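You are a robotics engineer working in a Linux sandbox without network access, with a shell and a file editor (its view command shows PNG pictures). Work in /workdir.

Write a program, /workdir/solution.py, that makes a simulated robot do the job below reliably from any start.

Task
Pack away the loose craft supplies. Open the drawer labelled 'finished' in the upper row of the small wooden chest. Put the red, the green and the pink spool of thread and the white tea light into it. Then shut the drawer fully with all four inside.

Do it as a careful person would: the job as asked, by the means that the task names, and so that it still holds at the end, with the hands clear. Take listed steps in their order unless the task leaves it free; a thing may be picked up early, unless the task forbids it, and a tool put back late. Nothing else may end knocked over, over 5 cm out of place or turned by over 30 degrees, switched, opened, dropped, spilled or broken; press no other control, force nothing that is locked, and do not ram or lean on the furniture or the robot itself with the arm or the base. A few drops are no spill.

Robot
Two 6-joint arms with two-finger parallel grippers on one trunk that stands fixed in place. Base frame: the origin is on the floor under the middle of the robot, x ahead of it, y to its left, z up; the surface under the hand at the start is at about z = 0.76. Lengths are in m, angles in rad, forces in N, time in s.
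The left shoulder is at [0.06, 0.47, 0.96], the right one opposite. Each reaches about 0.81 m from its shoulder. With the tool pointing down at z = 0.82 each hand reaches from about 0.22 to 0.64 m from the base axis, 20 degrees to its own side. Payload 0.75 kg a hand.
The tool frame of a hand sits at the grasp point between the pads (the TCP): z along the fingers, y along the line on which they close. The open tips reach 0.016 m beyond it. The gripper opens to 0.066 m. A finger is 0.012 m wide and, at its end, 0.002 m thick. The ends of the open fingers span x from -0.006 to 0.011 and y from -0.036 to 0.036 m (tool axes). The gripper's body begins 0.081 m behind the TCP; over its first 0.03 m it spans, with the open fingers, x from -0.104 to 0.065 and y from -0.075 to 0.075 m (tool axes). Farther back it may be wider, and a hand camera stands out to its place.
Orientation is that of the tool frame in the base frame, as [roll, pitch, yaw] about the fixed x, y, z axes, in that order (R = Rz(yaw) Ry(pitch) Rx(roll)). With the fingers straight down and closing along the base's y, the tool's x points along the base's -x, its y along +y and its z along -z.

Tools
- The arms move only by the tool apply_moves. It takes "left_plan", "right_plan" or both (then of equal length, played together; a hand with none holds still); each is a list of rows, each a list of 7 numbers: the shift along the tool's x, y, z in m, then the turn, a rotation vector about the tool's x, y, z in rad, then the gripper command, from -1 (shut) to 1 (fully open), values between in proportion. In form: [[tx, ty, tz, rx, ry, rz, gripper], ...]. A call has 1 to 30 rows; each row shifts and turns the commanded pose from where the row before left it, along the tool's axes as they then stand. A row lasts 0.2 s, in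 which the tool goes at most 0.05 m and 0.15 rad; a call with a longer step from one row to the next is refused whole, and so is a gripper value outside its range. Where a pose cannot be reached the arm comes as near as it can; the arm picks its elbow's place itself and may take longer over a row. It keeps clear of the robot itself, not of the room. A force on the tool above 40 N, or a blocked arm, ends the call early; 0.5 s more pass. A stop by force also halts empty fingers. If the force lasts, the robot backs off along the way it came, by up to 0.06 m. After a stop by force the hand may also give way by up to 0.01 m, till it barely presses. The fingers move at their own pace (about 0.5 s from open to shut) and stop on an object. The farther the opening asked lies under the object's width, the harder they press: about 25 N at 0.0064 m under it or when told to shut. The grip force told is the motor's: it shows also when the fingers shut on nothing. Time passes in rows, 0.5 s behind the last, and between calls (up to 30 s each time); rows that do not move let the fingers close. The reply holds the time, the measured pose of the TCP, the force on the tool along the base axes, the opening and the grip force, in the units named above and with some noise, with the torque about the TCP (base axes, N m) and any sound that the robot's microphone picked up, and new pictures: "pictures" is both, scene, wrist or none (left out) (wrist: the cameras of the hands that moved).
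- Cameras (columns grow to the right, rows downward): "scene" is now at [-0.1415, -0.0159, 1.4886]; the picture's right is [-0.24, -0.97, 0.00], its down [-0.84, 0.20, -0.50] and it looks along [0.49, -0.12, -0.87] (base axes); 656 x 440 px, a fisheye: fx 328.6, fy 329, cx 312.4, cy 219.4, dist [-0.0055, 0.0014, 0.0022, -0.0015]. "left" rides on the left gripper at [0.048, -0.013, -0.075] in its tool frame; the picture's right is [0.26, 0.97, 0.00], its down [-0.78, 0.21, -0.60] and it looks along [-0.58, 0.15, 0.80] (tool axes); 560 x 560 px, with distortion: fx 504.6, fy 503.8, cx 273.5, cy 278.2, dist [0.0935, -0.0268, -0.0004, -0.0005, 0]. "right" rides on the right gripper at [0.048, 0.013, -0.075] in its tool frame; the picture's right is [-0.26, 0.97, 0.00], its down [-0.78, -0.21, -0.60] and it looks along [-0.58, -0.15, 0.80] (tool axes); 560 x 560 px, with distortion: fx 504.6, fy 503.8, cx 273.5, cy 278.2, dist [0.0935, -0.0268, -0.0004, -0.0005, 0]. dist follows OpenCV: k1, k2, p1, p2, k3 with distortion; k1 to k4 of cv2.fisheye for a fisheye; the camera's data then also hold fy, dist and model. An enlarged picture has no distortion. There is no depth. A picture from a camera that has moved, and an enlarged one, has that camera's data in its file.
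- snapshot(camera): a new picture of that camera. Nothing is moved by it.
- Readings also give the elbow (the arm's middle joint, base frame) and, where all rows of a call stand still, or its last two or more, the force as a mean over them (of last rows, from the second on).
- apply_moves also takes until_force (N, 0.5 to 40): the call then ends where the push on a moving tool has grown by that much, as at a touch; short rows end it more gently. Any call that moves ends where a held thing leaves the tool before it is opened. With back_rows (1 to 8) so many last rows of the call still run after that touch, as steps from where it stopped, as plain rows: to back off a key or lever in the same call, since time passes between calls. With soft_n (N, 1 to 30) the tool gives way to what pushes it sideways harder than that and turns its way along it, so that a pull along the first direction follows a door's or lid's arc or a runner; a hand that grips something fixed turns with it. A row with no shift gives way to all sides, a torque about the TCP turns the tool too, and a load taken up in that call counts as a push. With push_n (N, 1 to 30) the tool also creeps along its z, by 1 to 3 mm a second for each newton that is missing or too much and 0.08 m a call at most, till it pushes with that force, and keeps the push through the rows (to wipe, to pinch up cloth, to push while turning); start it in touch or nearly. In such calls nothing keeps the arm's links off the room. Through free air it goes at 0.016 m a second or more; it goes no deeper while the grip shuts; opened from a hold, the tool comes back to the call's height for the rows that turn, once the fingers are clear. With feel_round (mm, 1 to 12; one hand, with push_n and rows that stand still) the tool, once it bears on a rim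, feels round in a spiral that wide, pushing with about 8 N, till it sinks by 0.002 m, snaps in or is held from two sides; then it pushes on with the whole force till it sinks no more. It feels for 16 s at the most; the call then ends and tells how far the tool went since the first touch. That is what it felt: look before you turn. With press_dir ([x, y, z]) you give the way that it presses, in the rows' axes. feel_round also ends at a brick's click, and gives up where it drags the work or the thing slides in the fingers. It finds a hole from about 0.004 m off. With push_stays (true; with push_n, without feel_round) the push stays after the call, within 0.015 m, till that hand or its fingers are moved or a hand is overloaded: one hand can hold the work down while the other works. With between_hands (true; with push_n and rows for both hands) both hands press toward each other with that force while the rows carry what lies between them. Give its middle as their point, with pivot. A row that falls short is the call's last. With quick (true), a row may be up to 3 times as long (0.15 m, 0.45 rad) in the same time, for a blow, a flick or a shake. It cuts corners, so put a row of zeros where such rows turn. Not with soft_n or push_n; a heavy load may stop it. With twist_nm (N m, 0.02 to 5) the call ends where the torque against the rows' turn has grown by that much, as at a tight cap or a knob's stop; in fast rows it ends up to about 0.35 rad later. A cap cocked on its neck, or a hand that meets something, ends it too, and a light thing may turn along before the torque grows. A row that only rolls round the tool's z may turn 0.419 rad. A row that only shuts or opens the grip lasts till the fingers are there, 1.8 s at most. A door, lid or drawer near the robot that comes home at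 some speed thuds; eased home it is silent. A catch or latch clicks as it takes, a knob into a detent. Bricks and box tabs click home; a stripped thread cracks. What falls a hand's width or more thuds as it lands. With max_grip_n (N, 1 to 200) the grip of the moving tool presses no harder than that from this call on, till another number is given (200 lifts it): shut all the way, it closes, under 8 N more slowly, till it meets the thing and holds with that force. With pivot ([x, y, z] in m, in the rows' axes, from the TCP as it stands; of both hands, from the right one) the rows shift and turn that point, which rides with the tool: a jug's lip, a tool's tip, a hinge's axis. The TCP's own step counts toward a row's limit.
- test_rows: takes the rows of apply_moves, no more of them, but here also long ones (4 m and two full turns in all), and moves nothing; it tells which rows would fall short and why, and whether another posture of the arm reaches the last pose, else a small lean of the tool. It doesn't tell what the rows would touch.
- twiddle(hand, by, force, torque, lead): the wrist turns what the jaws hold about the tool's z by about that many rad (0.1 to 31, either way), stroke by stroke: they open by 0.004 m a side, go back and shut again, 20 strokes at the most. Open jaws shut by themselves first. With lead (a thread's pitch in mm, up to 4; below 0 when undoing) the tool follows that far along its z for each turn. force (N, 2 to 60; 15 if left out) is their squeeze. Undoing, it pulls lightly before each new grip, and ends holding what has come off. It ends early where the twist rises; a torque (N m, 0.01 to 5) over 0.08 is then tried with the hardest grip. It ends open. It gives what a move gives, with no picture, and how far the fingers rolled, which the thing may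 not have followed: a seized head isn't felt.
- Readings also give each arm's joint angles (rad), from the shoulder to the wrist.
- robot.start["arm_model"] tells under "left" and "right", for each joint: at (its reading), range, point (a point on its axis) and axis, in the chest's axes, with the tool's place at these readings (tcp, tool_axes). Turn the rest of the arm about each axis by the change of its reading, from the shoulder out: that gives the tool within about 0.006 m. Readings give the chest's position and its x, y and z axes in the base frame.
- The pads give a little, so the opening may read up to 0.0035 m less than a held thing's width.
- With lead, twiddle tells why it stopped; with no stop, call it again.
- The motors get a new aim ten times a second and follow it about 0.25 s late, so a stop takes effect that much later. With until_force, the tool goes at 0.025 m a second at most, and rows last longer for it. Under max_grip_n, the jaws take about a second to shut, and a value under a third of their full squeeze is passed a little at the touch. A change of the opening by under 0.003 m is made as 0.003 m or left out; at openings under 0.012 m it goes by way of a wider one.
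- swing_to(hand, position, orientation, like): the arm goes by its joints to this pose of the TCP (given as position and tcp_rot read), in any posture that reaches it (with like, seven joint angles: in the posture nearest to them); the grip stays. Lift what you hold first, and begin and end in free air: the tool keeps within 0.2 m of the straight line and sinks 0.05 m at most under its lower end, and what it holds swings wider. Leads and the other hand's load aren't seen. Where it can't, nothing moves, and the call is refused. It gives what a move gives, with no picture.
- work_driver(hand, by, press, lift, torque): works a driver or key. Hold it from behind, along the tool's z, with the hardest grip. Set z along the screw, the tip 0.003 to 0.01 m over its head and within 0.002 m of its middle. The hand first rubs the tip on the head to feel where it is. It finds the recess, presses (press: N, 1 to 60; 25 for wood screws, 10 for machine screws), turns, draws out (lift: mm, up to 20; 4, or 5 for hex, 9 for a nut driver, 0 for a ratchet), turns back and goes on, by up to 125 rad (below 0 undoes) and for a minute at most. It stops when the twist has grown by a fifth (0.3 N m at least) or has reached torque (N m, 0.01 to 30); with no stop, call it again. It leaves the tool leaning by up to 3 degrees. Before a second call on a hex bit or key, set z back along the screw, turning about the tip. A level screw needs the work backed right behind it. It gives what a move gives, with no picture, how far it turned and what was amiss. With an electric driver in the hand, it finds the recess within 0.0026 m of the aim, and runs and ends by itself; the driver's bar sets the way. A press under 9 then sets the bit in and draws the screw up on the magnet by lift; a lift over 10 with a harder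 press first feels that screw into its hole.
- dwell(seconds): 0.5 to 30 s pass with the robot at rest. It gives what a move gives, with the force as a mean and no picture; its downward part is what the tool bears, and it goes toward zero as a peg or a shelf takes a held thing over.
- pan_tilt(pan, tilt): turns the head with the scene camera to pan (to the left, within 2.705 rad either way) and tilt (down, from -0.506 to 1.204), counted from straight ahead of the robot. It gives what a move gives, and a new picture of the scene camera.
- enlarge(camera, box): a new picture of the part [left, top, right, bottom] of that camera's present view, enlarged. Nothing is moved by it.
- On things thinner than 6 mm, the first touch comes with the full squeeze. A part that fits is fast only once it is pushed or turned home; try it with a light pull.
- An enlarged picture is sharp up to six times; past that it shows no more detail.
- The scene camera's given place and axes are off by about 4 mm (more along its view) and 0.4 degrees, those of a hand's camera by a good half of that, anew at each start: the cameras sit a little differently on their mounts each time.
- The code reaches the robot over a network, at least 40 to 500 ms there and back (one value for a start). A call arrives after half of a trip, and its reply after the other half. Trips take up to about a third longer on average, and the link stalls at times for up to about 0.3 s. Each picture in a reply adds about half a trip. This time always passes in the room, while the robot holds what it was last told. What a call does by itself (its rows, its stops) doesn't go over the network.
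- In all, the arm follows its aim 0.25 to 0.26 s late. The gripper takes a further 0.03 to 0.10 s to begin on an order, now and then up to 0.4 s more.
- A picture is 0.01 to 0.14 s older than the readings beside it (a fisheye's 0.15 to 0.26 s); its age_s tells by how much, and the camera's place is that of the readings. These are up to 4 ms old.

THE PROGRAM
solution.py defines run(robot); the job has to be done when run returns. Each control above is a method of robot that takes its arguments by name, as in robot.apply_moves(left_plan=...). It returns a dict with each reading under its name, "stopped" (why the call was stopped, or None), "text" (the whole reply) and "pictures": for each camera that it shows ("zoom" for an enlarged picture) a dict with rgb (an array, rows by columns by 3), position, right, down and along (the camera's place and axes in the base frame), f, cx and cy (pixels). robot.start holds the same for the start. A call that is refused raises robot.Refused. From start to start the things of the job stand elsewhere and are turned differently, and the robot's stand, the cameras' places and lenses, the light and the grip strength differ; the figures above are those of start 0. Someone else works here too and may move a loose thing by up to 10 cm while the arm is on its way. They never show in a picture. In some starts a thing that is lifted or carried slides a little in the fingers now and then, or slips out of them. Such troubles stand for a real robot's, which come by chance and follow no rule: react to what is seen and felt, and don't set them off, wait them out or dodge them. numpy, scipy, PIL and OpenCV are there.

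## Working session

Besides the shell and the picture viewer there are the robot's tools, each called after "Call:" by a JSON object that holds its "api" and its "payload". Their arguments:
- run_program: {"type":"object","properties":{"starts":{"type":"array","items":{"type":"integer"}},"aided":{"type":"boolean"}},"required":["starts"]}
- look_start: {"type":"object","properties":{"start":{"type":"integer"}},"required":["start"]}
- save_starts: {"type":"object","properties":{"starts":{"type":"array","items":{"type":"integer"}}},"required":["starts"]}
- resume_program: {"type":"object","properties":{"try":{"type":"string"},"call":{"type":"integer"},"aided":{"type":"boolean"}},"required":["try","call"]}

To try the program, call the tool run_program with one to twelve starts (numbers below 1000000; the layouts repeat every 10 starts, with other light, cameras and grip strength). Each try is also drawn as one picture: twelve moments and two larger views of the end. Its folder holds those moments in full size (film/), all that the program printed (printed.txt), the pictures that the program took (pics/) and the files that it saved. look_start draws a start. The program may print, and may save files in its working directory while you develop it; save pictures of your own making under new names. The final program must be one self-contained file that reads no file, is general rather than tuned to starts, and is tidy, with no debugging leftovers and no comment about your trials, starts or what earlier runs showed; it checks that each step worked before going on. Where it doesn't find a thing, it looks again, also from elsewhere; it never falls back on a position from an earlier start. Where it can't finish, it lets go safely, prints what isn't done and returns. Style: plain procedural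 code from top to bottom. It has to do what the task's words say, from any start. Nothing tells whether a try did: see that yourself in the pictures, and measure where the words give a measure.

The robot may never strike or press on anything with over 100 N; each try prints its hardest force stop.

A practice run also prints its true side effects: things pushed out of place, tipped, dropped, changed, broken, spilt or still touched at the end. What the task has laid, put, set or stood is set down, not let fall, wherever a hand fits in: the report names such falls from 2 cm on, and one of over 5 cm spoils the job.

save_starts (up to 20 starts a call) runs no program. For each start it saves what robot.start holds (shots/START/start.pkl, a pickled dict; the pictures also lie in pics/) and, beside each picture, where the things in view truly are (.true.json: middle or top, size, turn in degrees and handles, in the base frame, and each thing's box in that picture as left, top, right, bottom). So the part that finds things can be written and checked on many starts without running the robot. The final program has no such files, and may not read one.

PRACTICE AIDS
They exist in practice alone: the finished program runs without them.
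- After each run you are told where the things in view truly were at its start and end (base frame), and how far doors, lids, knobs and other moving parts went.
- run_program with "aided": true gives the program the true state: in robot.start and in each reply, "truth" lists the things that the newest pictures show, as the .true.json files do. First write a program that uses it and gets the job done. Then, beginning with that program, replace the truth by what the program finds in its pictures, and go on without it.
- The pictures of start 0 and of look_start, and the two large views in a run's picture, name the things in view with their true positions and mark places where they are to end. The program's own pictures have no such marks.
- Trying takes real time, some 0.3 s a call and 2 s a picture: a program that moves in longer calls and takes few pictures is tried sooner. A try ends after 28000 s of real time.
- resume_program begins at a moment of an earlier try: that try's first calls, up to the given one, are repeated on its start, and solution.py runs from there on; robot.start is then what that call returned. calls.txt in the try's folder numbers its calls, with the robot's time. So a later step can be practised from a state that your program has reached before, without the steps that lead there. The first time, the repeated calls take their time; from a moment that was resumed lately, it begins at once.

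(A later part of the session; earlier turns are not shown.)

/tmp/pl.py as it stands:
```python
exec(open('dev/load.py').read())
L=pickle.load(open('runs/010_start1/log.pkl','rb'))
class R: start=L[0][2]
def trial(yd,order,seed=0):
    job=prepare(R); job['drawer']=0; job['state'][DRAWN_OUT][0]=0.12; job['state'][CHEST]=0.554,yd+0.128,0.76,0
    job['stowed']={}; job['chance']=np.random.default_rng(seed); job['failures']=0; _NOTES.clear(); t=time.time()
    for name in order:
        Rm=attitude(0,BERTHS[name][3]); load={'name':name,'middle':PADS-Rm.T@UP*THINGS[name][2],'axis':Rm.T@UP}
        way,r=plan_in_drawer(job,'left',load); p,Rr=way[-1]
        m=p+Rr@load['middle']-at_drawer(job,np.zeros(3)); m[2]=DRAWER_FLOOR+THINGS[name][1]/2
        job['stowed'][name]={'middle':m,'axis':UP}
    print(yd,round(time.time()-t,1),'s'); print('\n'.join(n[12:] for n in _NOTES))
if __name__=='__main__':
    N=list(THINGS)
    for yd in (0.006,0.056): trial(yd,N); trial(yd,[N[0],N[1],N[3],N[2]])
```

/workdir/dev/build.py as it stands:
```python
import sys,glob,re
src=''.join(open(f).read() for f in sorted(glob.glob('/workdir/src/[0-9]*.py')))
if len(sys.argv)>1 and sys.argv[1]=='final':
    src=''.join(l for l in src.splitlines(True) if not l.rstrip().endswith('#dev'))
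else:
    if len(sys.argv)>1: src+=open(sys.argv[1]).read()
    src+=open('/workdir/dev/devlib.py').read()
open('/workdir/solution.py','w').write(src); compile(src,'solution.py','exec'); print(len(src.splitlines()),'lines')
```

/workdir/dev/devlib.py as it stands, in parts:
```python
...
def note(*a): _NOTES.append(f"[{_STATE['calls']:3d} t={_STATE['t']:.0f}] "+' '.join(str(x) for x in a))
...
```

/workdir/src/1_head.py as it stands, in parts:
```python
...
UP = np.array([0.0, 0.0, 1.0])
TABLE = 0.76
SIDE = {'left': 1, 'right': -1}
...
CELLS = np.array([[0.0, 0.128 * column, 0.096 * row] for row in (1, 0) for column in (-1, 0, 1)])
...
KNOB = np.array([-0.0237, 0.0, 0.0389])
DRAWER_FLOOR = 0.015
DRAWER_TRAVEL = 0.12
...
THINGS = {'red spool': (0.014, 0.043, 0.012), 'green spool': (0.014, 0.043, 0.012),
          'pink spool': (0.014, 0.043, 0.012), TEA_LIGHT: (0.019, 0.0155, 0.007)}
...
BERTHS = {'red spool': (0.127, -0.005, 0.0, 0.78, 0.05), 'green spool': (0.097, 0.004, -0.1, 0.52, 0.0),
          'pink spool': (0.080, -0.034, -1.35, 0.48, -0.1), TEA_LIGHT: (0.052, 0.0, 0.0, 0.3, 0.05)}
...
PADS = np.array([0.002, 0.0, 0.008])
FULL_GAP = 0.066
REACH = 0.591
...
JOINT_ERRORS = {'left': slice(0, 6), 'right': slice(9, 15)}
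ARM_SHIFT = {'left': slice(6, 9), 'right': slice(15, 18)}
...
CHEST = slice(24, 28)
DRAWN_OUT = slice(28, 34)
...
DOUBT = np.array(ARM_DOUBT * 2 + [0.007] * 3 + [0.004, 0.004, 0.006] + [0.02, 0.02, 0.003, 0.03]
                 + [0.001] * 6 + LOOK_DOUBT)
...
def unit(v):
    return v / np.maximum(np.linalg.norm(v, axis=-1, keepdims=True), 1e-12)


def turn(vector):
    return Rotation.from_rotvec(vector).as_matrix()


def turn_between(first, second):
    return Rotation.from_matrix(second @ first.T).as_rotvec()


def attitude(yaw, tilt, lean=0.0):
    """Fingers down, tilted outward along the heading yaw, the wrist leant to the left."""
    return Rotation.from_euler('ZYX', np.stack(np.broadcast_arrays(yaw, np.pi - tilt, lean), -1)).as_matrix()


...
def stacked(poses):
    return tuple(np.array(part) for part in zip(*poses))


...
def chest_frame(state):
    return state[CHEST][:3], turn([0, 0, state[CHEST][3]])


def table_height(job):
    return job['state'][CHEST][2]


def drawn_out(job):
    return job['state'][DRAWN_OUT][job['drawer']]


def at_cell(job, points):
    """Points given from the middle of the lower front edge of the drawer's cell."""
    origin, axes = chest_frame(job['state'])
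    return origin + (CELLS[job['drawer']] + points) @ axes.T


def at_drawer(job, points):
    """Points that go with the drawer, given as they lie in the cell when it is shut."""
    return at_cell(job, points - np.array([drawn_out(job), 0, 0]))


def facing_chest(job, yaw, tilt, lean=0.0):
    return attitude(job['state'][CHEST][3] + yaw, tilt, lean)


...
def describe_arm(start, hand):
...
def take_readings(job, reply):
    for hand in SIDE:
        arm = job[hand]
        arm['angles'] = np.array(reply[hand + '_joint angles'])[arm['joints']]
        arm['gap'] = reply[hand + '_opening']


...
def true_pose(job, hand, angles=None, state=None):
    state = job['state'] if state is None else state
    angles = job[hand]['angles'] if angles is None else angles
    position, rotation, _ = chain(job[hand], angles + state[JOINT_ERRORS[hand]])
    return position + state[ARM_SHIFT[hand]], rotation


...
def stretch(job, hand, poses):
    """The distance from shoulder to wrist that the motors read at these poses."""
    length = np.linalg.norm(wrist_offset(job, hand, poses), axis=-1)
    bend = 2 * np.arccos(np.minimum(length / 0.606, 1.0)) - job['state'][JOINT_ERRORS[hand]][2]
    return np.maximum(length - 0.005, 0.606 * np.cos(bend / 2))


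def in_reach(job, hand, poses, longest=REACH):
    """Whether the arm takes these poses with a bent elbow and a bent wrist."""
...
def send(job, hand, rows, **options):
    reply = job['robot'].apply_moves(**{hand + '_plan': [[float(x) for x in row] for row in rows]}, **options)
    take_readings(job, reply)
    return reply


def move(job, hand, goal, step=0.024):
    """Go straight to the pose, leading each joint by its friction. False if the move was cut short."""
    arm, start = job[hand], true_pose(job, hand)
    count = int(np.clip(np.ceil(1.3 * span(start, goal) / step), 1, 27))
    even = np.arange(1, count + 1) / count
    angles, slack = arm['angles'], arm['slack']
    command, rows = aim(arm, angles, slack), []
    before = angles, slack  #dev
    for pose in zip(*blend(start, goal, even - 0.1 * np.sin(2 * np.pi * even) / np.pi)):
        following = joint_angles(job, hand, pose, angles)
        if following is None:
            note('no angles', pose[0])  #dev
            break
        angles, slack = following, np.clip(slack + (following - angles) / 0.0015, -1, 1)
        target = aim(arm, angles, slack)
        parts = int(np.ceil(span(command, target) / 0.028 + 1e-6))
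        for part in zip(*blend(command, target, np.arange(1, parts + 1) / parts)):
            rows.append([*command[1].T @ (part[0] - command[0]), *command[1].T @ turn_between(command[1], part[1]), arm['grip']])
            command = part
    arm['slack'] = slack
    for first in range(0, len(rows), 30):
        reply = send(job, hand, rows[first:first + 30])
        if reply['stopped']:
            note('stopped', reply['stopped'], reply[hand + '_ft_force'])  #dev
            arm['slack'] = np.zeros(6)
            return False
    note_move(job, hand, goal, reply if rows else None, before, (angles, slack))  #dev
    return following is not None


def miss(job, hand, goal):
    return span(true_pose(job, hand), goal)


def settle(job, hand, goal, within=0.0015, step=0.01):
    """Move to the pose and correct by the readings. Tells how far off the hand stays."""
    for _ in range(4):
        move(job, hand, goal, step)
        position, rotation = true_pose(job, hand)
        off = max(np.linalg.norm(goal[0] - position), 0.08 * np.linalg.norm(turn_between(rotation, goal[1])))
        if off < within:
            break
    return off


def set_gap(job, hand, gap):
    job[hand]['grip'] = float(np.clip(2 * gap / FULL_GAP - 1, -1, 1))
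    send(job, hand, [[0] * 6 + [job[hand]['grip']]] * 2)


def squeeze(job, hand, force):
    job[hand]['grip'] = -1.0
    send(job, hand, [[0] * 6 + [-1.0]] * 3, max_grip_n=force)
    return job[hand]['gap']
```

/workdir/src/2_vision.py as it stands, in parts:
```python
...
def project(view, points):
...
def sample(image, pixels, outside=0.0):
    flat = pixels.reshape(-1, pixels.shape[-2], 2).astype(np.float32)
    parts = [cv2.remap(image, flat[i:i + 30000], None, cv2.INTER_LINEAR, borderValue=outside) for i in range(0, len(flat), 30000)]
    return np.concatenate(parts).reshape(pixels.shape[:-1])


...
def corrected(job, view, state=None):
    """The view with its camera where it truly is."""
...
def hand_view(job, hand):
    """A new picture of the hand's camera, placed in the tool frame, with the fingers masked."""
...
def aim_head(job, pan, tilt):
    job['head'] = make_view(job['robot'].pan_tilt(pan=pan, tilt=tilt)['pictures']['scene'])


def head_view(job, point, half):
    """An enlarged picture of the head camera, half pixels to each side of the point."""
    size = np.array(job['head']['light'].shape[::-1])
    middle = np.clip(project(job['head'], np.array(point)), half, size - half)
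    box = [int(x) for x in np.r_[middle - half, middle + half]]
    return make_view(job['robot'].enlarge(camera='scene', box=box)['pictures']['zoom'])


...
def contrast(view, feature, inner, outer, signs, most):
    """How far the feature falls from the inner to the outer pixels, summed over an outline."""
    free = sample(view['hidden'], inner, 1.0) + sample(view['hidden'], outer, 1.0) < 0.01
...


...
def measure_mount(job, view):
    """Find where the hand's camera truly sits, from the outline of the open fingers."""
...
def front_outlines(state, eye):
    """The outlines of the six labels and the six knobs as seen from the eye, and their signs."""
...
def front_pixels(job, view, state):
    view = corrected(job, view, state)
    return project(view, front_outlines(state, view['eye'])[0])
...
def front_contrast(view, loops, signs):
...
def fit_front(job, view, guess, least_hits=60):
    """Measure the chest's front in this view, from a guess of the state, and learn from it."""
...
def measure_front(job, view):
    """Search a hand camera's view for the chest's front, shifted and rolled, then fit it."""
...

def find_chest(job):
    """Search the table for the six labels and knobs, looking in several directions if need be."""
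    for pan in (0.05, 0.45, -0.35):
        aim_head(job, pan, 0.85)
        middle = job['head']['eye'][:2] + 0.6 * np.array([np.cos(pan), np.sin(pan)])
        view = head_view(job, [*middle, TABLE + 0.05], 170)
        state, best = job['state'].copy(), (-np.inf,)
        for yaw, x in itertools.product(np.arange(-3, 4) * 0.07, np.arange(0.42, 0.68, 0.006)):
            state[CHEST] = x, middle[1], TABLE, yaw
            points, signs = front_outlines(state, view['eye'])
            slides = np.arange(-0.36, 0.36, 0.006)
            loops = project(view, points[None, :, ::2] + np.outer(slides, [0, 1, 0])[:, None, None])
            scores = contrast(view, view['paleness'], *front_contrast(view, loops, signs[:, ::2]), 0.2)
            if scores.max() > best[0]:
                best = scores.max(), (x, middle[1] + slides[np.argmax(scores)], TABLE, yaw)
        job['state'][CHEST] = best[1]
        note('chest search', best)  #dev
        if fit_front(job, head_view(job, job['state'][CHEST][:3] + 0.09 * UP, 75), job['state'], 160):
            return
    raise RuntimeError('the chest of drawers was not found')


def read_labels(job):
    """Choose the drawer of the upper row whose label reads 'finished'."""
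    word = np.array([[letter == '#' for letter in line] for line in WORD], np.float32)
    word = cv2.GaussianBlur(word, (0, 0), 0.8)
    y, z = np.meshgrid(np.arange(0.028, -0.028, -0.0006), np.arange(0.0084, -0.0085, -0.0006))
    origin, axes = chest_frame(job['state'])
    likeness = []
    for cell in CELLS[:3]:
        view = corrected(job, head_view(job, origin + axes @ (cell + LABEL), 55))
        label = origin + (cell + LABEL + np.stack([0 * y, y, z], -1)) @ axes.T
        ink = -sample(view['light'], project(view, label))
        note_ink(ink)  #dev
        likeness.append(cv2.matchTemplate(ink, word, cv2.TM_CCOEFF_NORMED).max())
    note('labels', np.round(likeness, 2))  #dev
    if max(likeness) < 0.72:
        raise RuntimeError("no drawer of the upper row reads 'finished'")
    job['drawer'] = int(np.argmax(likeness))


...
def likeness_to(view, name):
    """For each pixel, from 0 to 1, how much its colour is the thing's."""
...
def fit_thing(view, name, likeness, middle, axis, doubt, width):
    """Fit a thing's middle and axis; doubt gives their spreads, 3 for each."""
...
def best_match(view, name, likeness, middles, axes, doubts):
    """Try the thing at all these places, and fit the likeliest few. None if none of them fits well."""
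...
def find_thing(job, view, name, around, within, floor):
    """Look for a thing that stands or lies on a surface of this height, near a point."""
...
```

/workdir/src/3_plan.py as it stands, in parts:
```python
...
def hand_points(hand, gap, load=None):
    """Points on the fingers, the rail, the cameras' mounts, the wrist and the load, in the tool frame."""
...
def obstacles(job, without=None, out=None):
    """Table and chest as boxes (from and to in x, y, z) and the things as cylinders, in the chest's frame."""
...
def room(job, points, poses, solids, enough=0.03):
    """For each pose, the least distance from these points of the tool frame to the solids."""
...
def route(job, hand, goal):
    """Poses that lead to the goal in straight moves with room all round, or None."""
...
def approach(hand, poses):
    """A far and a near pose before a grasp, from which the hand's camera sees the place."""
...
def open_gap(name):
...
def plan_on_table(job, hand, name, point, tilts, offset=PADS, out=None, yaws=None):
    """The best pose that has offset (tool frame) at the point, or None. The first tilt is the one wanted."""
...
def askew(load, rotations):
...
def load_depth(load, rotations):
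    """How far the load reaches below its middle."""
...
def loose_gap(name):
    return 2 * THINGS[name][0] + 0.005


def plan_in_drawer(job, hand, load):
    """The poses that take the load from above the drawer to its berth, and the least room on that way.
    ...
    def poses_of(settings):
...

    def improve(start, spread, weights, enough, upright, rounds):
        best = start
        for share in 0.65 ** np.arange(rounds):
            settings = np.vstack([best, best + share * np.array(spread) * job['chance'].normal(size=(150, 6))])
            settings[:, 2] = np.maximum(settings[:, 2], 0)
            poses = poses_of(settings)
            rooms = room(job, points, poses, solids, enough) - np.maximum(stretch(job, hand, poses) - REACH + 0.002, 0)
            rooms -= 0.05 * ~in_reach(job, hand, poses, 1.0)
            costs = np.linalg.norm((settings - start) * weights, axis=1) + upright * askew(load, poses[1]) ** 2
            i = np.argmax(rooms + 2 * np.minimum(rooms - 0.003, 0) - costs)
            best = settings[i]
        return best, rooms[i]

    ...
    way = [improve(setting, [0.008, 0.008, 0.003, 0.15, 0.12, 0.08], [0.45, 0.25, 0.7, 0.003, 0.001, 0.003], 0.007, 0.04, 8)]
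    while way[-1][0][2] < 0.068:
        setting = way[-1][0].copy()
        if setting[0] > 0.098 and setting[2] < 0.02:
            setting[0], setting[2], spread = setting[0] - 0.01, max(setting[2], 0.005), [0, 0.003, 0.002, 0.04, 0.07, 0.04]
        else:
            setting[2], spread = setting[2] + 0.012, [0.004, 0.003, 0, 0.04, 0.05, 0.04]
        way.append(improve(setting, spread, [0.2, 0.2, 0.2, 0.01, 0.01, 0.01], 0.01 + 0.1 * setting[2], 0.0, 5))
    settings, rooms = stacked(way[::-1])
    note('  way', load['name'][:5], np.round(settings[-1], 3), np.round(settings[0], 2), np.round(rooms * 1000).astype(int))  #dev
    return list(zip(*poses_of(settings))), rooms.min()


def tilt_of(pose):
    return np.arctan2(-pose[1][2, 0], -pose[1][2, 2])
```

```bash
cd /workdir; python3 - <<'E'
s=open('src/3_plan.py').read()
old=s[s.index("    def improve(start"):s.index("    settings, rooms = stacked(way[::-1])")]
new='''    def improve(start, spread, weights, enough, rounds):
        best = start
        for share in 0.65 ** np.arange(rounds):
            settings = np.vstack([best, best + share * np.array(spread) * job['chance'].normal(size=(150, 6))])
            settings[:, 2] = np.maximum(settings[:, 2], 0)
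            poses, costs = poses_of(settings), np.linalg.norm((settings - start) * weights, axis=1)
            rooms = room(job, points, poses, solids, enough) - np.maximum(stretch(job, hand, poses) - REACH + 0.002, 0)
            rooms -= 0.05 * ~in_reach(job, hand, poses, 1.0)
            if not way:
                costs += 0.04 * askew(load, poses[1]) ** 2
            elif start[2] < 0.025 and way[-1][0][2] < 0.015:
                costs += 1.5 * np.abs(np.sum((poses[0] - poses_of(way[0][0][None])[0]) * poses[1][..., 1], 1))
            i = np.argmax(rooms + 2 * np.minimum(rooms - 0.003, 0) - costs)
            best = settings[i]
        return best, rooms[i]

    way, setting = [], np.insert(BERTHS[load['name']], 2, 0.0)
    way.append(improve(setting, [0.008, 0.008, 0.003, 0.15, 0.12, 0.08], [0.45, 0.25, 0.7, 0.003, 0.001, 0.003], 0.007, 8))
    while way[-1][0][2] < 0.068:
        setting = way[-1][0].copy()
        if setting[0] > 0.1 and setting[2] < 0.02:
            setting[0], setting[2], spread = setting[0] - 0.01, max(setting[2], 0.006), [0, 0.003, 0.002, 0.04, 0.07, 0.04]
        else:
            setting[2], spread = setting[2] + 0.012, [0.004, 0.003, 0, 0.04, 0.05, 0.04]
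        way.append(improve(setting, spread, [0.2, 0.2, 0.2, 0.01, 0.01, 0.01], 0.01 + 0.1 * setting[2], 5))
'''
s=s.replace(old,new)
s=s.replace("return 2 * THINGS[name][0] + 0.005","return 2 * THINGS[name][0] + 0.006")
s=s.replace('''def tilt_of(pose):
    return np.arctan2(-pose[1][2, 0], -pose[1][2, 2])
''','''def stands(thing):
    return abs(thing['axis'][2]) > 0.7


def grip_point(name, thing):
    return thing['middle'] + UP * (THINGS[name][2] if stands(thing) else 0.002)


def plan_grasp(job, hand, name, tilts, out=None):
    thing = job['things'][name]
    yaws = None if stands(thing) else np.arctan2(thing['axis'][1], thing['axis'][0]) + np.array([0, np.pi])
    return plan_on_table(job, hand, name, grip_point(name, thing), tilts, out=out, yaws=yaws)


def load_of(name, thing, pose):
    """The thing in the frame of the tool that holds it."""
    return {'name': name, 'middle': pose[1].T @ (thing['middle'] - pose[0]) * [1, 0, 1], 'axis': unit(pose[1].T @ thing['axis'] * [1, 0, 1])}


def berth_tilts(name):
    return BERTHS[name][3] + np.array([0.0, -0.08, 0.08])


def bare(job, point):
    """Whether the last survey shows nothing but wood round this point of the table."""
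    view, grid = corrected(job, job['survey']), np.arange(-0.045, 0.046, 0.003)
    pixels = project(view, point + np.stack([*np.meshgrid(grid, grid), np.zeros((len(grid),) * 2)], -1))
    odd = (np.abs(sample(view['redness'], pixels, 1.0)) > 0.15) | (sample(view['paleness'], pixels) > 0.2)
    return np.mean(odd | (sample(view['light'], pixels) < -0.7)) < 0.005


def plan_setting(job, hand, load, near):
    """The pose that sets the load on a bare place, upright if it can be, where the drawer's hand takes it well."""
    name, placer = load['name'], job['placer']
    tilt = np.arctan(load['axis'][0] / load['axis'][2])
    if not -0.9 < tilt < 1.1:
        tilt = (tilt % np.pi) - np.pi / 2
    tilt = np.clip(tilt, -0.7, 0.9)
    lift = load_depth(load, attitude(0.0, tilt))
    places = [at_cell(job, [x, SIDE[placer] * y, 0]) * [1, 1, 0] + table_height(job) * UP
              for x, y in itertools.product(np.arange(-0.26, -0.14, 0.025), np.arange(-0.18, 0.3, 0.03))]
    others = [thing['middle'] for other, thing in job['things'].items() if other != name]
    fallback = None
    for place in sorted(places, key=lambda place: np.linalg.norm(place - near)):
        if all(np.linalg.norm(place - middle) > 0.085 for middle in others) and bare(job, place):
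            setting = plan_on_table(job, hand, name, place + lift * UP, [tilt], load['middle'])
            point = place + (THINGS[name][1] / 2 + THINGS[name][2]) * UP
            taking = setting and plan_on_table(job, placer, name, point, berth_tilts(name)[:1], out=DRAWER_TRAVEL)
            if taking and stretch(job, placer, taking) < 0.565:
                return setting
            fallback = fallback or setting
    return fallback
''')
open('src/3_plan.py','w').write(s)

s=open('src/2_vision.py').read()
old=s[s.index("def find_chest("):s.index("def read_labels(")]
new='''def search_front(job, view, state, xs, ys, yaws):
    """Of these places of the chest, the one at which its labels and knobs stand out most."""
    seen, state, best = corrected(job, view), state.copy(), (-np.inf,)
    for x, yaw in itertools.product(xs, yaws):
        state[CHEST] = x, 0.0, table_height(job), yaw
        points, signs = front_outlines(state, seen['eye'] - [0, np.mean(ys), 0])
        loops = project(seen, points[None, :, ::2] + np.outer(ys, [0, 1, 0])[:, None, None])
        scores = contrast(view, view['paleness'], *front_contrast(view, loops, signs[:, ::2]), 0.2)
        if scores.max() > best[0]:
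            best = scores.max(), (x, ys[np.argmax(scores)], table_height(job), yaw)
    return best[1]


def find_chest(job):
    """Search the table for the six labels and knobs, looking in several directions if need be."""
    for pan in (0.05, 0.45, -0.35):
        aim_head(job, pan, 0.85)
        middle = job['head']['eye'][:2] + 0.6 * np.array([np.cos(pan), np.sin(pan)])
        view = head_view(job, [*middle, TABLE + 0.05], 170)
        places = np.arange(0.42, 0.68, 0.006), middle[1] + np.arange(-0.36, 0.36, 0.006), np.arange(-3, 4) * 0.07
        job['state'][CHEST] = search_front(job, view, job['state'], *places)
        if fit_front(job, head_view(job, job['state'][CHEST][:3] + 0.09 * UP, 75), job['state'], 160):
            return
    raise RuntimeError('the chest of drawers was not found')


def doubt_chest(job, out, spread):
    """Allow for the chest having been nudged by about spread, and for its drawer standing about out."""
    i, doubt = DRAWN_OUT.start + job['drawer'], np.zeros(len(DOUBT))
    job['state'][i], job['covariance'][i], job['covariance'][:, i] = out, 0, 0
    doubt[CHEST], doubt[i] = (spread, spread, 0, 4 * spread), 0.005
    job['covariance'] += np.diag(doubt ** 2)


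def measure_drawer(job):
    """Measure with the head camera where the chest stands now and how far the drawer is out."""
    view = head_view(job, at_cell(job, [-0.04, -0.8 * CELLS[job['drawer']][1], -0.01]), 90)
    for spread in (0.001, 0.015):
        state, outs, scores = job['state'].copy(), np.arange(0, DRAWER_TRAVEL + 0.004, 0.002), []
        if spread > 0.001:
            x, y, _, yaw = state[CHEST]
            grid = np.arange(-15, 16) * 0.004
            state[CHEST] = search_front(job, view, state, x + grid, y + grid, yaw + 5 * grid[::2])
        own = np.arange(12) % 6 == job['drawer']
        signs = front_outlines(state, view['eye'])[1][own]
        for out in outs:
            state[DRAWN_OUT][job['drawer']] = out
            scores.append(contrast(view, view['paleness'], *front_contrast(view, front_pixels(job, view, state)[own], signs), 0.2))
        state[DRAWN_OUT][job['drawer']] = outs[np.argmax(scores)]
        doubt_chest(job, outs[np.argmax(scores)], spread)
        if max(scores) > 1.0 and fit_front(job, view, state, 140):
            return
    raise RuntimeError('the drawer could not be made out')


'''
s=s.replace(old,new)
open('src/2_vision.py','w').write(s)

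s=open('src/1_head.py').read()
old=s[s.index("def settle("):s.index("def set_gap(")]
new='''def settle(job, hand, goal, within=0.0015, step=0.01):
    """Move to the pose and correct by the readings. False if the hand is held up or loses its load."""
    loaded, offs = holding(job, hand), []
    for _ in range(4):
        move(job, hand, goal, step)
        position, rotation = true_pose(job, hand)
        offs.append(max(np.linalg.norm(goal[0] - position), 0.08 * np.linalg.norm(turn_between(rotation, goal[1]))))
        if loaded and not holding(job, hand) or len(offs) > 1 and min(offs[-2:]) > 0.0055:
            return False
        if offs[-1] < within:
            break
    return True


def holding(job, hand):
    """Whether the fingers still stand on the load; a lost load is forgotten."""
    arm = job[hand]
    if arm['load'] and arm['gap'] < 2 * THINGS[arm['load']['name']][0] - 0.012:
        print('The', arm['load']['name'], 'slipped out of the fingers.')
        arm['load'] = None
    return arm['load'] is not None


'''
s=s.replace(old,new)
s=s.replace("""            arm['slack'] = np.zeros(6)
            return False""","""            arm['slack'] = np.zeros(6)
            send(job, hand, [[0] * 6 + [arm['grip']]] * 3)
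            return False""")
open('src/1_head.py','w').write(s)
E
cat > src/4_steps.py <<'E'


# Getting about and looking

def travel(job, hand, goal):
    """Go to the pose by a clear way. Ends early if a load is lost."""
    loaded = holding(job, hand)
    for _ in range(4):
        way = route(job, hand, goal)
        note('no route', true_pose(job, hand)[0], goal[0]) if way is None else 0  #dev
        arrived = way and all(move(job, hand, pose) for pose in way) and miss(job, hand, goal) < 0.02
        if arrived or loaded and not holding(job, hand):
            return
    raise RuntimeError(f'the {hand} hand found no clear way')


def park(job, hand):
    pose = np.array([0.30, 0.45 * SIDE[hand], 1.12]), attitude(0.0, 0.1)
    if miss(job, hand, pose) < 0.06:
        return
    if job['drawer'] is None:
        move(job, hand, pose)
    else:
        travel(job, hand, pose)


def free_pose(job, hand, pose):
    return in_reach(job, hand, pose) and room(job, hand_points(hand, job[hand]['gap']), stacked([pose]), obstacles(job))[0] > 0.02


def look_at_front(job, hand):
    view = hand_view(job, hand)
    if not job[hand]['measured']:
        measure_mount(job, view)
    return job[hand]['measured'] and measure_front(job, view)


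def calibrate(job, hand):
    """Measure the arm's errors by looking at the chest's front from several poses."""
    side, done = SIDE[hand], 0
    target = at_cell(job, [0, -0.45 * CELLS[job['drawer']][1], 0])
    set_gap(job, hand, FULL_GAP)
    for x, y, z, tilt in ((-0.22, 0.13, 0.11, 0.3), (-0.17, 0.2, 0.03, 0.55), (-0.21, 0.0, 0.04, 0.5),
                          (-0.11, 0.03, 0.07, 0.3), (-0.2, 0.07, 0.13, 0.15), (-0.23, 0.16, 0.03, 0.6)):
        position = at_cell(job, [x, side * y, z])
        pose = position, attitude(np.arctan2(target[1] - position[1], target[0] - position[0] + 0.06) - 0.19 * side, tilt)
        if done < 4 and free_pose(job, hand, pose):
            travel(job, hand, pose)
            done += look_at_front(job, hand)
    note('calibrated', hand, done, np.round(np.degrees(job['state'][JOINT_ERRORS[hand]]), 1), np.round(job['state'][ARM_SHIFT[hand]] * 1000, 1))  #dev
    if done < 2:
        raise RuntimeError(f'the {hand} hand could not make out the chest')
    job['calibrated'].add(hand)


def survey(job):
    """With both arms aside, note how the drawer stands and which things are on the table, and where."""
    for hand in SIDE:
        park(job, hand)
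    measure_drawer(job)
    around = at_cell(job, [-0.13, 0, 0]) * [1, 1, 0] + table_height(job) * UP
    job['survey'] = head_view(job, around, 170)
    found = {name: find_thing(job, job['survey'], name, around, (0.21, 0.46), table_height(job)) for name in THINGS}
    job['things'] = {name: thing for name, thing in found.items() if thing}
    job['stowed'] = {name: thing for name, thing in job['stowed'].items() if name not in job['things']}


def look_in_drawer(job, hand):
    """Note the things that the hand's camera sees in the drawer from where it is. Gives their names."""
    view, seen, floor = hand_view(job, hand), [], at_drawer(job, [0.077, 0, DRAWER_FLOOR])
    origin, axes = at_drawer(job, np.zeros(3)), chest_frame(job['state'])[1]
    for name in THINGS:
        thing = name not in job['things'] and find_thing(job, view, name, floor, (0.07, 0.042), floor[2])
        if thing:
            job['stowed'][name] = {'middle': (thing['middle'] - origin) @ axes, 'axis': thing['axis'] @ axes}
            seen.append(name)
    note('in drawer', [(n[:5], np.round(job['stowed'][n]['middle'], 3).tolist(), round(float(job['stowed'][n]['axis'][2]), 1)) for n in seen])  #dev
    return seen


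def search_drawer(job, hand, name):
    """Look for the thing in the open drawer from several sides."""
    side = SIDE[hand]
    set_gap(job, hand, FULL_GAP)
    for x, y, yaw in ((0.03, 0.0, -0.2), (0.04, 0.04, -1.6), (0.07, 0.02, -2.2), (0.0, 0.02, -0.5)):
        poses = [(at_drawer(job, [x, side * y, 0.125]), facing_chest(job, side * yaw, tilt)) for tilt in (0.0, 0.1, 0.2, 0.3, 0.4)]
        pose = next((pose for pose in poses if free_pose(job, hand, pose)), None)
        if pose:
            travel(job, hand, pose)
            if name in look_in_drawer(job, hand):
                return True
    return False


# The drawer

def knob_pose(job):
    rotation = facing_chest(job, 0.0, 0.9)
    return at_drawer(job, KNOB) - rotation @ [0.002, 0, 0.005], rotation


def along_runners(job, pose, way):
    return pose[0] - way * chest_frame(job['state'])[1][:, 0], pose[1]


def go_to_knob(job, hand, gap):
    """Bring the open fingers to either side of the knob, by sight."""
    set_gap(job, hand, FULL_GAP)
    travel(job, hand, along_runners(job, knob_pose(job), 0.06))
    if not look_at_front(job, hand):
        return False
    set_gap(job, hand, gap)
    settle(job, hand, along_runners(job, knob_pose(job), 0.022))
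    look_at_front(job, hand)
    return settle(job, hand, knob_pose(job), step=0.006)


def leave_knob(job, hand):
    """Draw the hand back and measure how far the drawer stands out now."""
    pose = true_pose(job, hand)
    out = drawn_out(job) + (knob_pose(job)[0] - pose[0])[0]
    move(job, hand, along_runners(job, pose, 0.06), 0.012)
    set_gap(job, hand, FULL_GAP)
    doubt_chest(job, np.clip(out, 0, DRAWER_TRAVEL), 0.001)
    look_at_front(job, hand)
    survey(job)


def open_drawer(job, hand):
    for _ in range(4):
        if drawn_out(job) > DRAWER_TRAVEL - 0.003:
            return
        if go_to_knob(job, hand, 0.04) and 0.011 < squeeze(job, hand, 20) < 0.024:
            start, out = true_pose(job, hand), drawn_out(job)
            for goal, step in ((DRAWER_TRAVEL - 0.01, 0.007), (DRAWER_TRAVEL + 0.001, 0.003), (DRAWER_TRAVEL + 0.001, 0.003)):
                if goal - out > (start[0] - true_pose(job, hand)[0])[0] + 0.002:
                    move(job, hand, along_runners(job, start, goal - out), step)
        set_gap(job, hand, 0.04)
        leave_knob(job, hand)
    if drawn_out(job) < DRAWER_TRAVEL - 0.005:
        raise RuntimeError('the drawer did not open fully')


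def shut_drawer(job, hand):
    """Ease the drawer home with a fingertip on each side of its knob."""
    for beyond in (0.002, 0.004, 0.006, 0.006):
        if go_to_knob(job, hand, 0.034):
            home = along_runners(job, knob_pose(job), -drawn_out(job) - 0.005)
            if drawn_out(job) > 0.012:
                move(job, hand, along_runners(job, home, 0.012), 0.006)
            move(job, hand, along_runners(job, home, -beyond), 0.002)
        leave_knob(job, hand)
        if drawn_out(job) < 0.0012:
            return
    raise RuntimeError('the drawer did not shut fully')


# Taking and setting down

def sight(job, hand, name, within):
    """Look at the thing with the hand's camera. Gives how far it is from where it was thought, or None."""
    before = job['things'][name]
    thing = find_thing(job, hand_view(job, hand), name, before['middle'], (within, within), table_height(job))
    if thing is None:
        return None
    job['things'][name] = thing
    return max(np.linalg.norm(thing['middle'] - before['middle']), 0.03 * np.linalg.norm(np.cross(thing['axis'], before['axis'])))


def load_shifted(job, hand):
    """Look at how the load sits in the fingers. True if it has slid or turned in them, or is gone."""
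    view = hand_view(job, hand)
    if not holding(job, hand):
        return True
    load, grid = job[hand]['load'], np.arange(-0.018, 0.019, 0.003)
    likeness = likeness_to(view, load['name'])
    fit = fit_thing(view, load['name'], likeness, load['middle'], load['axis'], [0.002, 0.0005, 0.002, 0.02, 0.08, 0.02], 18)
    if fit['share'] < 0.8:
        tries = [(load['middle'] + [x, 0, z], turn([0, swing, 0]) @ load['axis'], [0.003, 0.0005, 0.003, 0.02, 0.15, 0.02])
                 for x, z, swing in itertools.product(grid, grid, np.arange(-5, 6) * 0.25)]
        fit = best_match(view, load['name'], likeness, *map(np.array, zip(*tries)))
    if fit is None:
        note('load not made out')  #dev
        return False
    shift, ray = fit['middle'] - load['middle'], unit(load['middle'] - view['eye'])
    shifted = np.linalg.norm(shift - 0.7 * (shift @ ray) * ray) > 0.0022 or abs(fit['axis'] @ load['axis']) < np.cos(0.12)
    note('load', shifted, np.round(load['middle'] * 1000, 1), np.round(shift * 1000, 1), 'swing', round(np.cross(load['axis'], fit['axis'])[1], 2), fit['hits'], round(fit['share'], 2), job[hand]['gap'])  #dev
    if shifted:
        load.update(middle=fit['middle'] * [1, 0, 1], axis=unit(fit['axis'] * [1, 0, 1]))
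    return shifted


def pick_up(job, hand, name, grasp):
    """Take the thing, looking at it all the way, and lift it a little. Tells whether it is in the hand."""
    set_gap(job, hand, open_gap(name))
    far = approach(hand, grasp)[0]
    travel(job, hand, far)
    for stage, (within, allowed) in enumerate(((0.021, 0.015), (0.015, 0.008), (0.012, 0.005))):
        moved = sight(job, hand, name, within)
        in_place = stage == 2 if moved is None else moved < allowed
        thing = job['things'][name]
        twist = 0.0 if stands(thing) else np.arcsin(np.clip(grasp[1][:, 1] @ thing['axis'], -1, 1)) * np.sign(grasp[1][:, 0] @ thing['axis'])
        rotation = turn(-twist * UP) @ grasp[1] if stage < 2 else grasp[1]
        grasp = grip_point(name, thing) - rotation @ PADS, rotation
        goal = grasp if stage else approach(hand, grasp)[1]
        if not in_place or miss(job, hand, goal) > 0.0025 and not settle(job, hand, goal, 0.002):
            note('not where expected', name, stage, moved)  #dev
            move(job, hand, far, 0.012)
            return False
    if not -0.007 < squeeze(job, hand, 12) - 2 * THINGS[name][0] < 0.003:
        note('bad grip', job[hand]['gap'])  #dev
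        set_gap(job, hand, open_gap(name))
        move(job, hand, far, 0.012)
        return False
    position, rotation = true_pose(job, hand)
    job[hand]['load'] = load_of(name, job['things'].pop(name), (position, rotation))
    move(job, hand, (position + 0.015 * UP - 0.015 * rotation[:, 2], rotation), 0.01)
    load_shifted(job, hand)
    return holding(job, hand)


def touch_down(job, hand, pose):
    """Lower the load till it bears, and loosen the fingers. Gives the thing as it is left."""
    load = job[hand]['load']
    for _ in range(2):
        if true_pose(job, hand)[0][2] > pose[0][2] + 0.0005:
            move(job, hand, (pose[0] - 0.001 * UP, pose[1]), 0.002)
    position, rotation = true_pose(job, hand)
    note('touch', np.round((position - pose[0]) * 1000, 1))  #dev
    set_gap(job, hand, loose_gap(load['name']))
    job[hand]['load'] = None
    return {'middle': position + rotation @ load['middle'], 'axis': rotation @ load['axis']}


def set_on_table(job, hand):
    """Set the load down on a bare place, and draw the hand back."""
    name, near = job[hand]['load']['name'], true_pose(job, hand)[0]
    for last in (False, False, True):
        pose = plan_setting(job, hand, job[hand]['load'], near)
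        if pose is None:
            raise RuntimeError(f'there is no free place for the {name}')
        travel(job, hand, (pose[0] + 0.025 * UP, pose[1]))
        shifted = load_shifted(job, hand)
        if not holding(job, hand):
            return
        if last or not shifted:
            break
    settle(job, hand, (pose[0] + 0.003 * UP, pose[1]), 0.0025, 0.005)
    if holding(job, hand):
        job['things'][name] = touch_down(job, hand, pose)
    set_gap(job, hand, open_gap(name))
    move(job, hand, approach(hand, true_pose(job, hand))[0], 0.012)


def plan_fetch(job, name, out=None):
    """The hand and the grasp that best move the thing to a handier place, or None."""
    thing, options = job['things'][name], []
    tilts = [0.45, 0.3, 0.15, 0.6, 0.75, 0.9] if stands(thing) else [0.88, 0.75, 0.6, 0.45, 0.3, 0.1]
    for hand in SIDE:
        grasp = plan_grasp(job, hand, name, tilts, out)
        if grasp and plan_setting(job, hand, load_of(name, thing, grasp), thing['middle']):
            off = abs(np.arctan2(-grasp[1][2, 0], -grasp[1][2, 2]) - tilts[0])
            options.append((stretch(job, hand, grasp) + 0.2 * off + 0.03 * (hand not in job['calibrated']), hand, grasp))
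    return min(options)[1:] if options else None


def fetch(job, name):
    """Stand the thing where the drawer's hand takes it well. False if no hand can get at it."""
    plan = plan_fetch(job, name)
    if plan and plan[0] not in job['calibrated']:
        calibrate(job, plan[0])
        park(job, plan[0]) if plan_fetch(job, name) is None else None
        plan = plan_fetch(job, name)
    if plan is None:
        return False
    hand, grasp = plan
    note('fetch', name, hand, np.round(grasp[0], 3))  #dev
    park(job, 'right' if hand == 'left' else 'left')
    if pick_up(job, hand, name, grasp):
        set_on_table(job, hand)
    else:
        job['failures'] += 1
    return True


def go_down(job, hand, way):
    """Follow the way into the drawer while all goes well. Gives the number of poses reached."""
    for i, pose in enumerate(way[:-1]):
        if not settle(job, hand, pose, 0.003 if i < 2 else 0.0022, 0.008):
            return i
        if i in (0, len(way) - 2) and load_shifted(job, hand):
            return i
    return len(way) if settle(job, hand, (way[-1][0] + 0.002 * UP, way[-1][1]), 0.002, 0.004) else len(way) - 1


def put_in(job, hand):
    """Stand the load in the drawer and draw the hand out again; if that fails, set it back on the table."""
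    name = job[hand]['load']['name']
    for _ in range(3):
        way, space = plan_in_drawer(job, hand, job[hand]['load'])
        if space < 0.001 or askew(job[hand]['load'], way[-1][1]) > 0.4:
            break
        travel(job, hand, way[0])
        reached = go_down(job, hand, way) if holding(job, hand) else 0
        note('reached', reached, 'of', len(way))  #dev
        if reached == len(way):
            thing = touch_down(job, hand, way[-1])
            job['stowed'][name] = {'middle': thing['middle'] - at_drawer(job, np.zeros(3)), 'axis': thing['axis']}
        for i in reversed(range(min(reached, len(way) - 1))):
            move(job, hand, way[i], 0.008)
            if i == 3 and not holding(job, hand):
                look_in_drawer(job, hand)
        if not holding(job, hand):
            return
        if reached:
            break
    job['failures'] += 1
    set_on_table(job, hand)


def clear_the_way(job):
    """Move those things aside that no hand could get at with the drawer open."""
    for name in THINGS:
        for _ in range(5):
            if name not in job['things'] or plan_fetch(job, name, DRAWER_TRAVEL) or not fetch(job, name):
                break
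            survey(job)


def stow(job, hand, name):
    """Get the thing into the drawer, from wherever it is found. False if that cannot be done."""
    job['failures'], uncovered = 0, False
    while name not in job['stowed'] and job['failures'] < 6:
        open_drawer(job, hand)
        thing = job['things'].get(name)
        grasp = thing and stands(thing) and plan_grasp(job, hand, name, berth_tilts(name))
        if grasp:
            if pick_up(job, hand, name, grasp):
                put_in(job, hand)
            job['failures'] += 0.5
        elif not (fetch(job, name) if thing else search_drawer(job, hand, name)):
            if uncovered:
                return False
            shut_drawer(job, hand)
            clear_the_way(job)
            uncovered = True
        survey(job)
    return name in job['stowed']
E
cat > src/9_run.py <<'E'


# The job

def prepare(robot):
    job = {'robot': robot, 'state': np.zeros(len(DOUBT)), 'covariance': np.diag(DOUBT ** 2), 'drawer': None, 'placer': None,
           'things': {}, 'stowed': {}, 'calibrated': set(), 'failures': 0, 'chance': np.random.default_rng(0)}
    job['state'][DRAWN_OUT], job['state'][CHEST][2] = 0.0005, TABLE
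    for hand in SIDE:
        job[hand] = describe_arm(robot.start, hand)
    take_readings(job, robot.start)
    _STATE['job'] = job  #dev
    return job


def run(robot):
    job = prepare(robot)
    try:
        for hand in SIDE:
            park(job, hand)
        find_chest(job)
        read_labels(job)
        hand = job['placer'] = 'left' if at_cell(job, np.zeros(3))[1] > -0.02 else 'right'
        survey(job)
        calibrate(job, hand)
        survey(job)
        clear_the_way(job)
        for name in THINGS:
            stow(job, hand, name)
        shut_drawer(job, hand)
        print('In the drawer:', list(job['stowed']))
    except RuntimeError as trouble:
        print('Not done:', trouble)
E
python3 /tmp/pl.py | head -5; python3 dev/build.py
```

```text
0.006 0.9 s
way red s [ 0.127 -0.005  0.     0.024  0.795  0.073] [ 0.09 -0.    0.07  0.04  0.56  0.2 ] [17 16 15 13 12 11 11  8  7]
way green [ 0.096  0.005  0.    -0.098  0.488  0.085] [ 0.09  0.01  0.07 -0.11  0.51  0.13] [17 16 15 14 12 11  5]
way pink  [ 0.079 -0.032  0.001 -1.615  0.479 -0.218] [ 0.06 -0.02  0.07 -1.53  0.43 -0.28] [17 16 15 14 10  9  6]
way white [ 0.052 -0.     0.     0.013  0.387  0.029] [ 0.05  0.    0.07 -0.01  0.33  0.16] [17 16 15 14 10  7  4]
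1345 lines
```

Call:
{"api": "run_program", "payload": {"starts": [1], "aided": true}}

```text
start 1: the program ran to its end; ended at 758 s after 397 calls; force stops 0; side effects: none; picture: runs/011_start1/film.png
truly, at the start (base frame, m): finished drawer middle [0.612, 0.056, 0.891], slid to 0.0005 (shut 0.0, open 0.12); thread spool middle [0.472, -0.141, 0.781], turned 49.0 degrees; thread spool middle [0.453, -0.089, 0.781], turned -154.0 degrees; thread spool middle [0.507, 0.234, 0.781], turned 72.0 degrees; tea light middle [0.407, 0.075, 0.772], turned 35.0 degrees
truly, at the end (base frame, m): finished drawer middle [0.609, 0.057, 0.891], slid to -0.0 (shut 0.0, open 0.12); thread spool middle [0.647, 0.064, 0.893], turned -110.0 degrees; thread spool middle [0.634, 0.025, 0.893], turned -5.0 degrees; rings drawer middle [0.61, 0.313, 0.891], slid to 0.0015 (shut 0.0, open 0.12)
truly, parts that move: finished drawer slides from 0 (shut) to 120 (open) mm: 0.5 at the start, -0 to 120 on the way, -0 at the end; rings drawer slides from 0 (shut) to 120 (open) mm: 1.4 at the start, 1.4 to 1.5 on the way, 1.5 at the end; circles drawer slides from 0 (shut) to 120 (open) mm: 1 at the start, 1 to 1 on the way, 1 at the end; domes drawer slides from 0 (shut) to 120 (open) mm: 0 at the start, 0 to 0 on the way, 0 at the end; caps drawer slides from 0 (shut) to 120 (open) mm: 0.2 at the start, 0.2 to 0.2 on the way, 0.2 at the end; magnets drawer slides from 0 (shut) to 120 (open) mm: 0.1 at the start, 0.1 to 0.1 on the way, 0.1 at the end
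In the drawer: ['red spool', 'white tea light']
```

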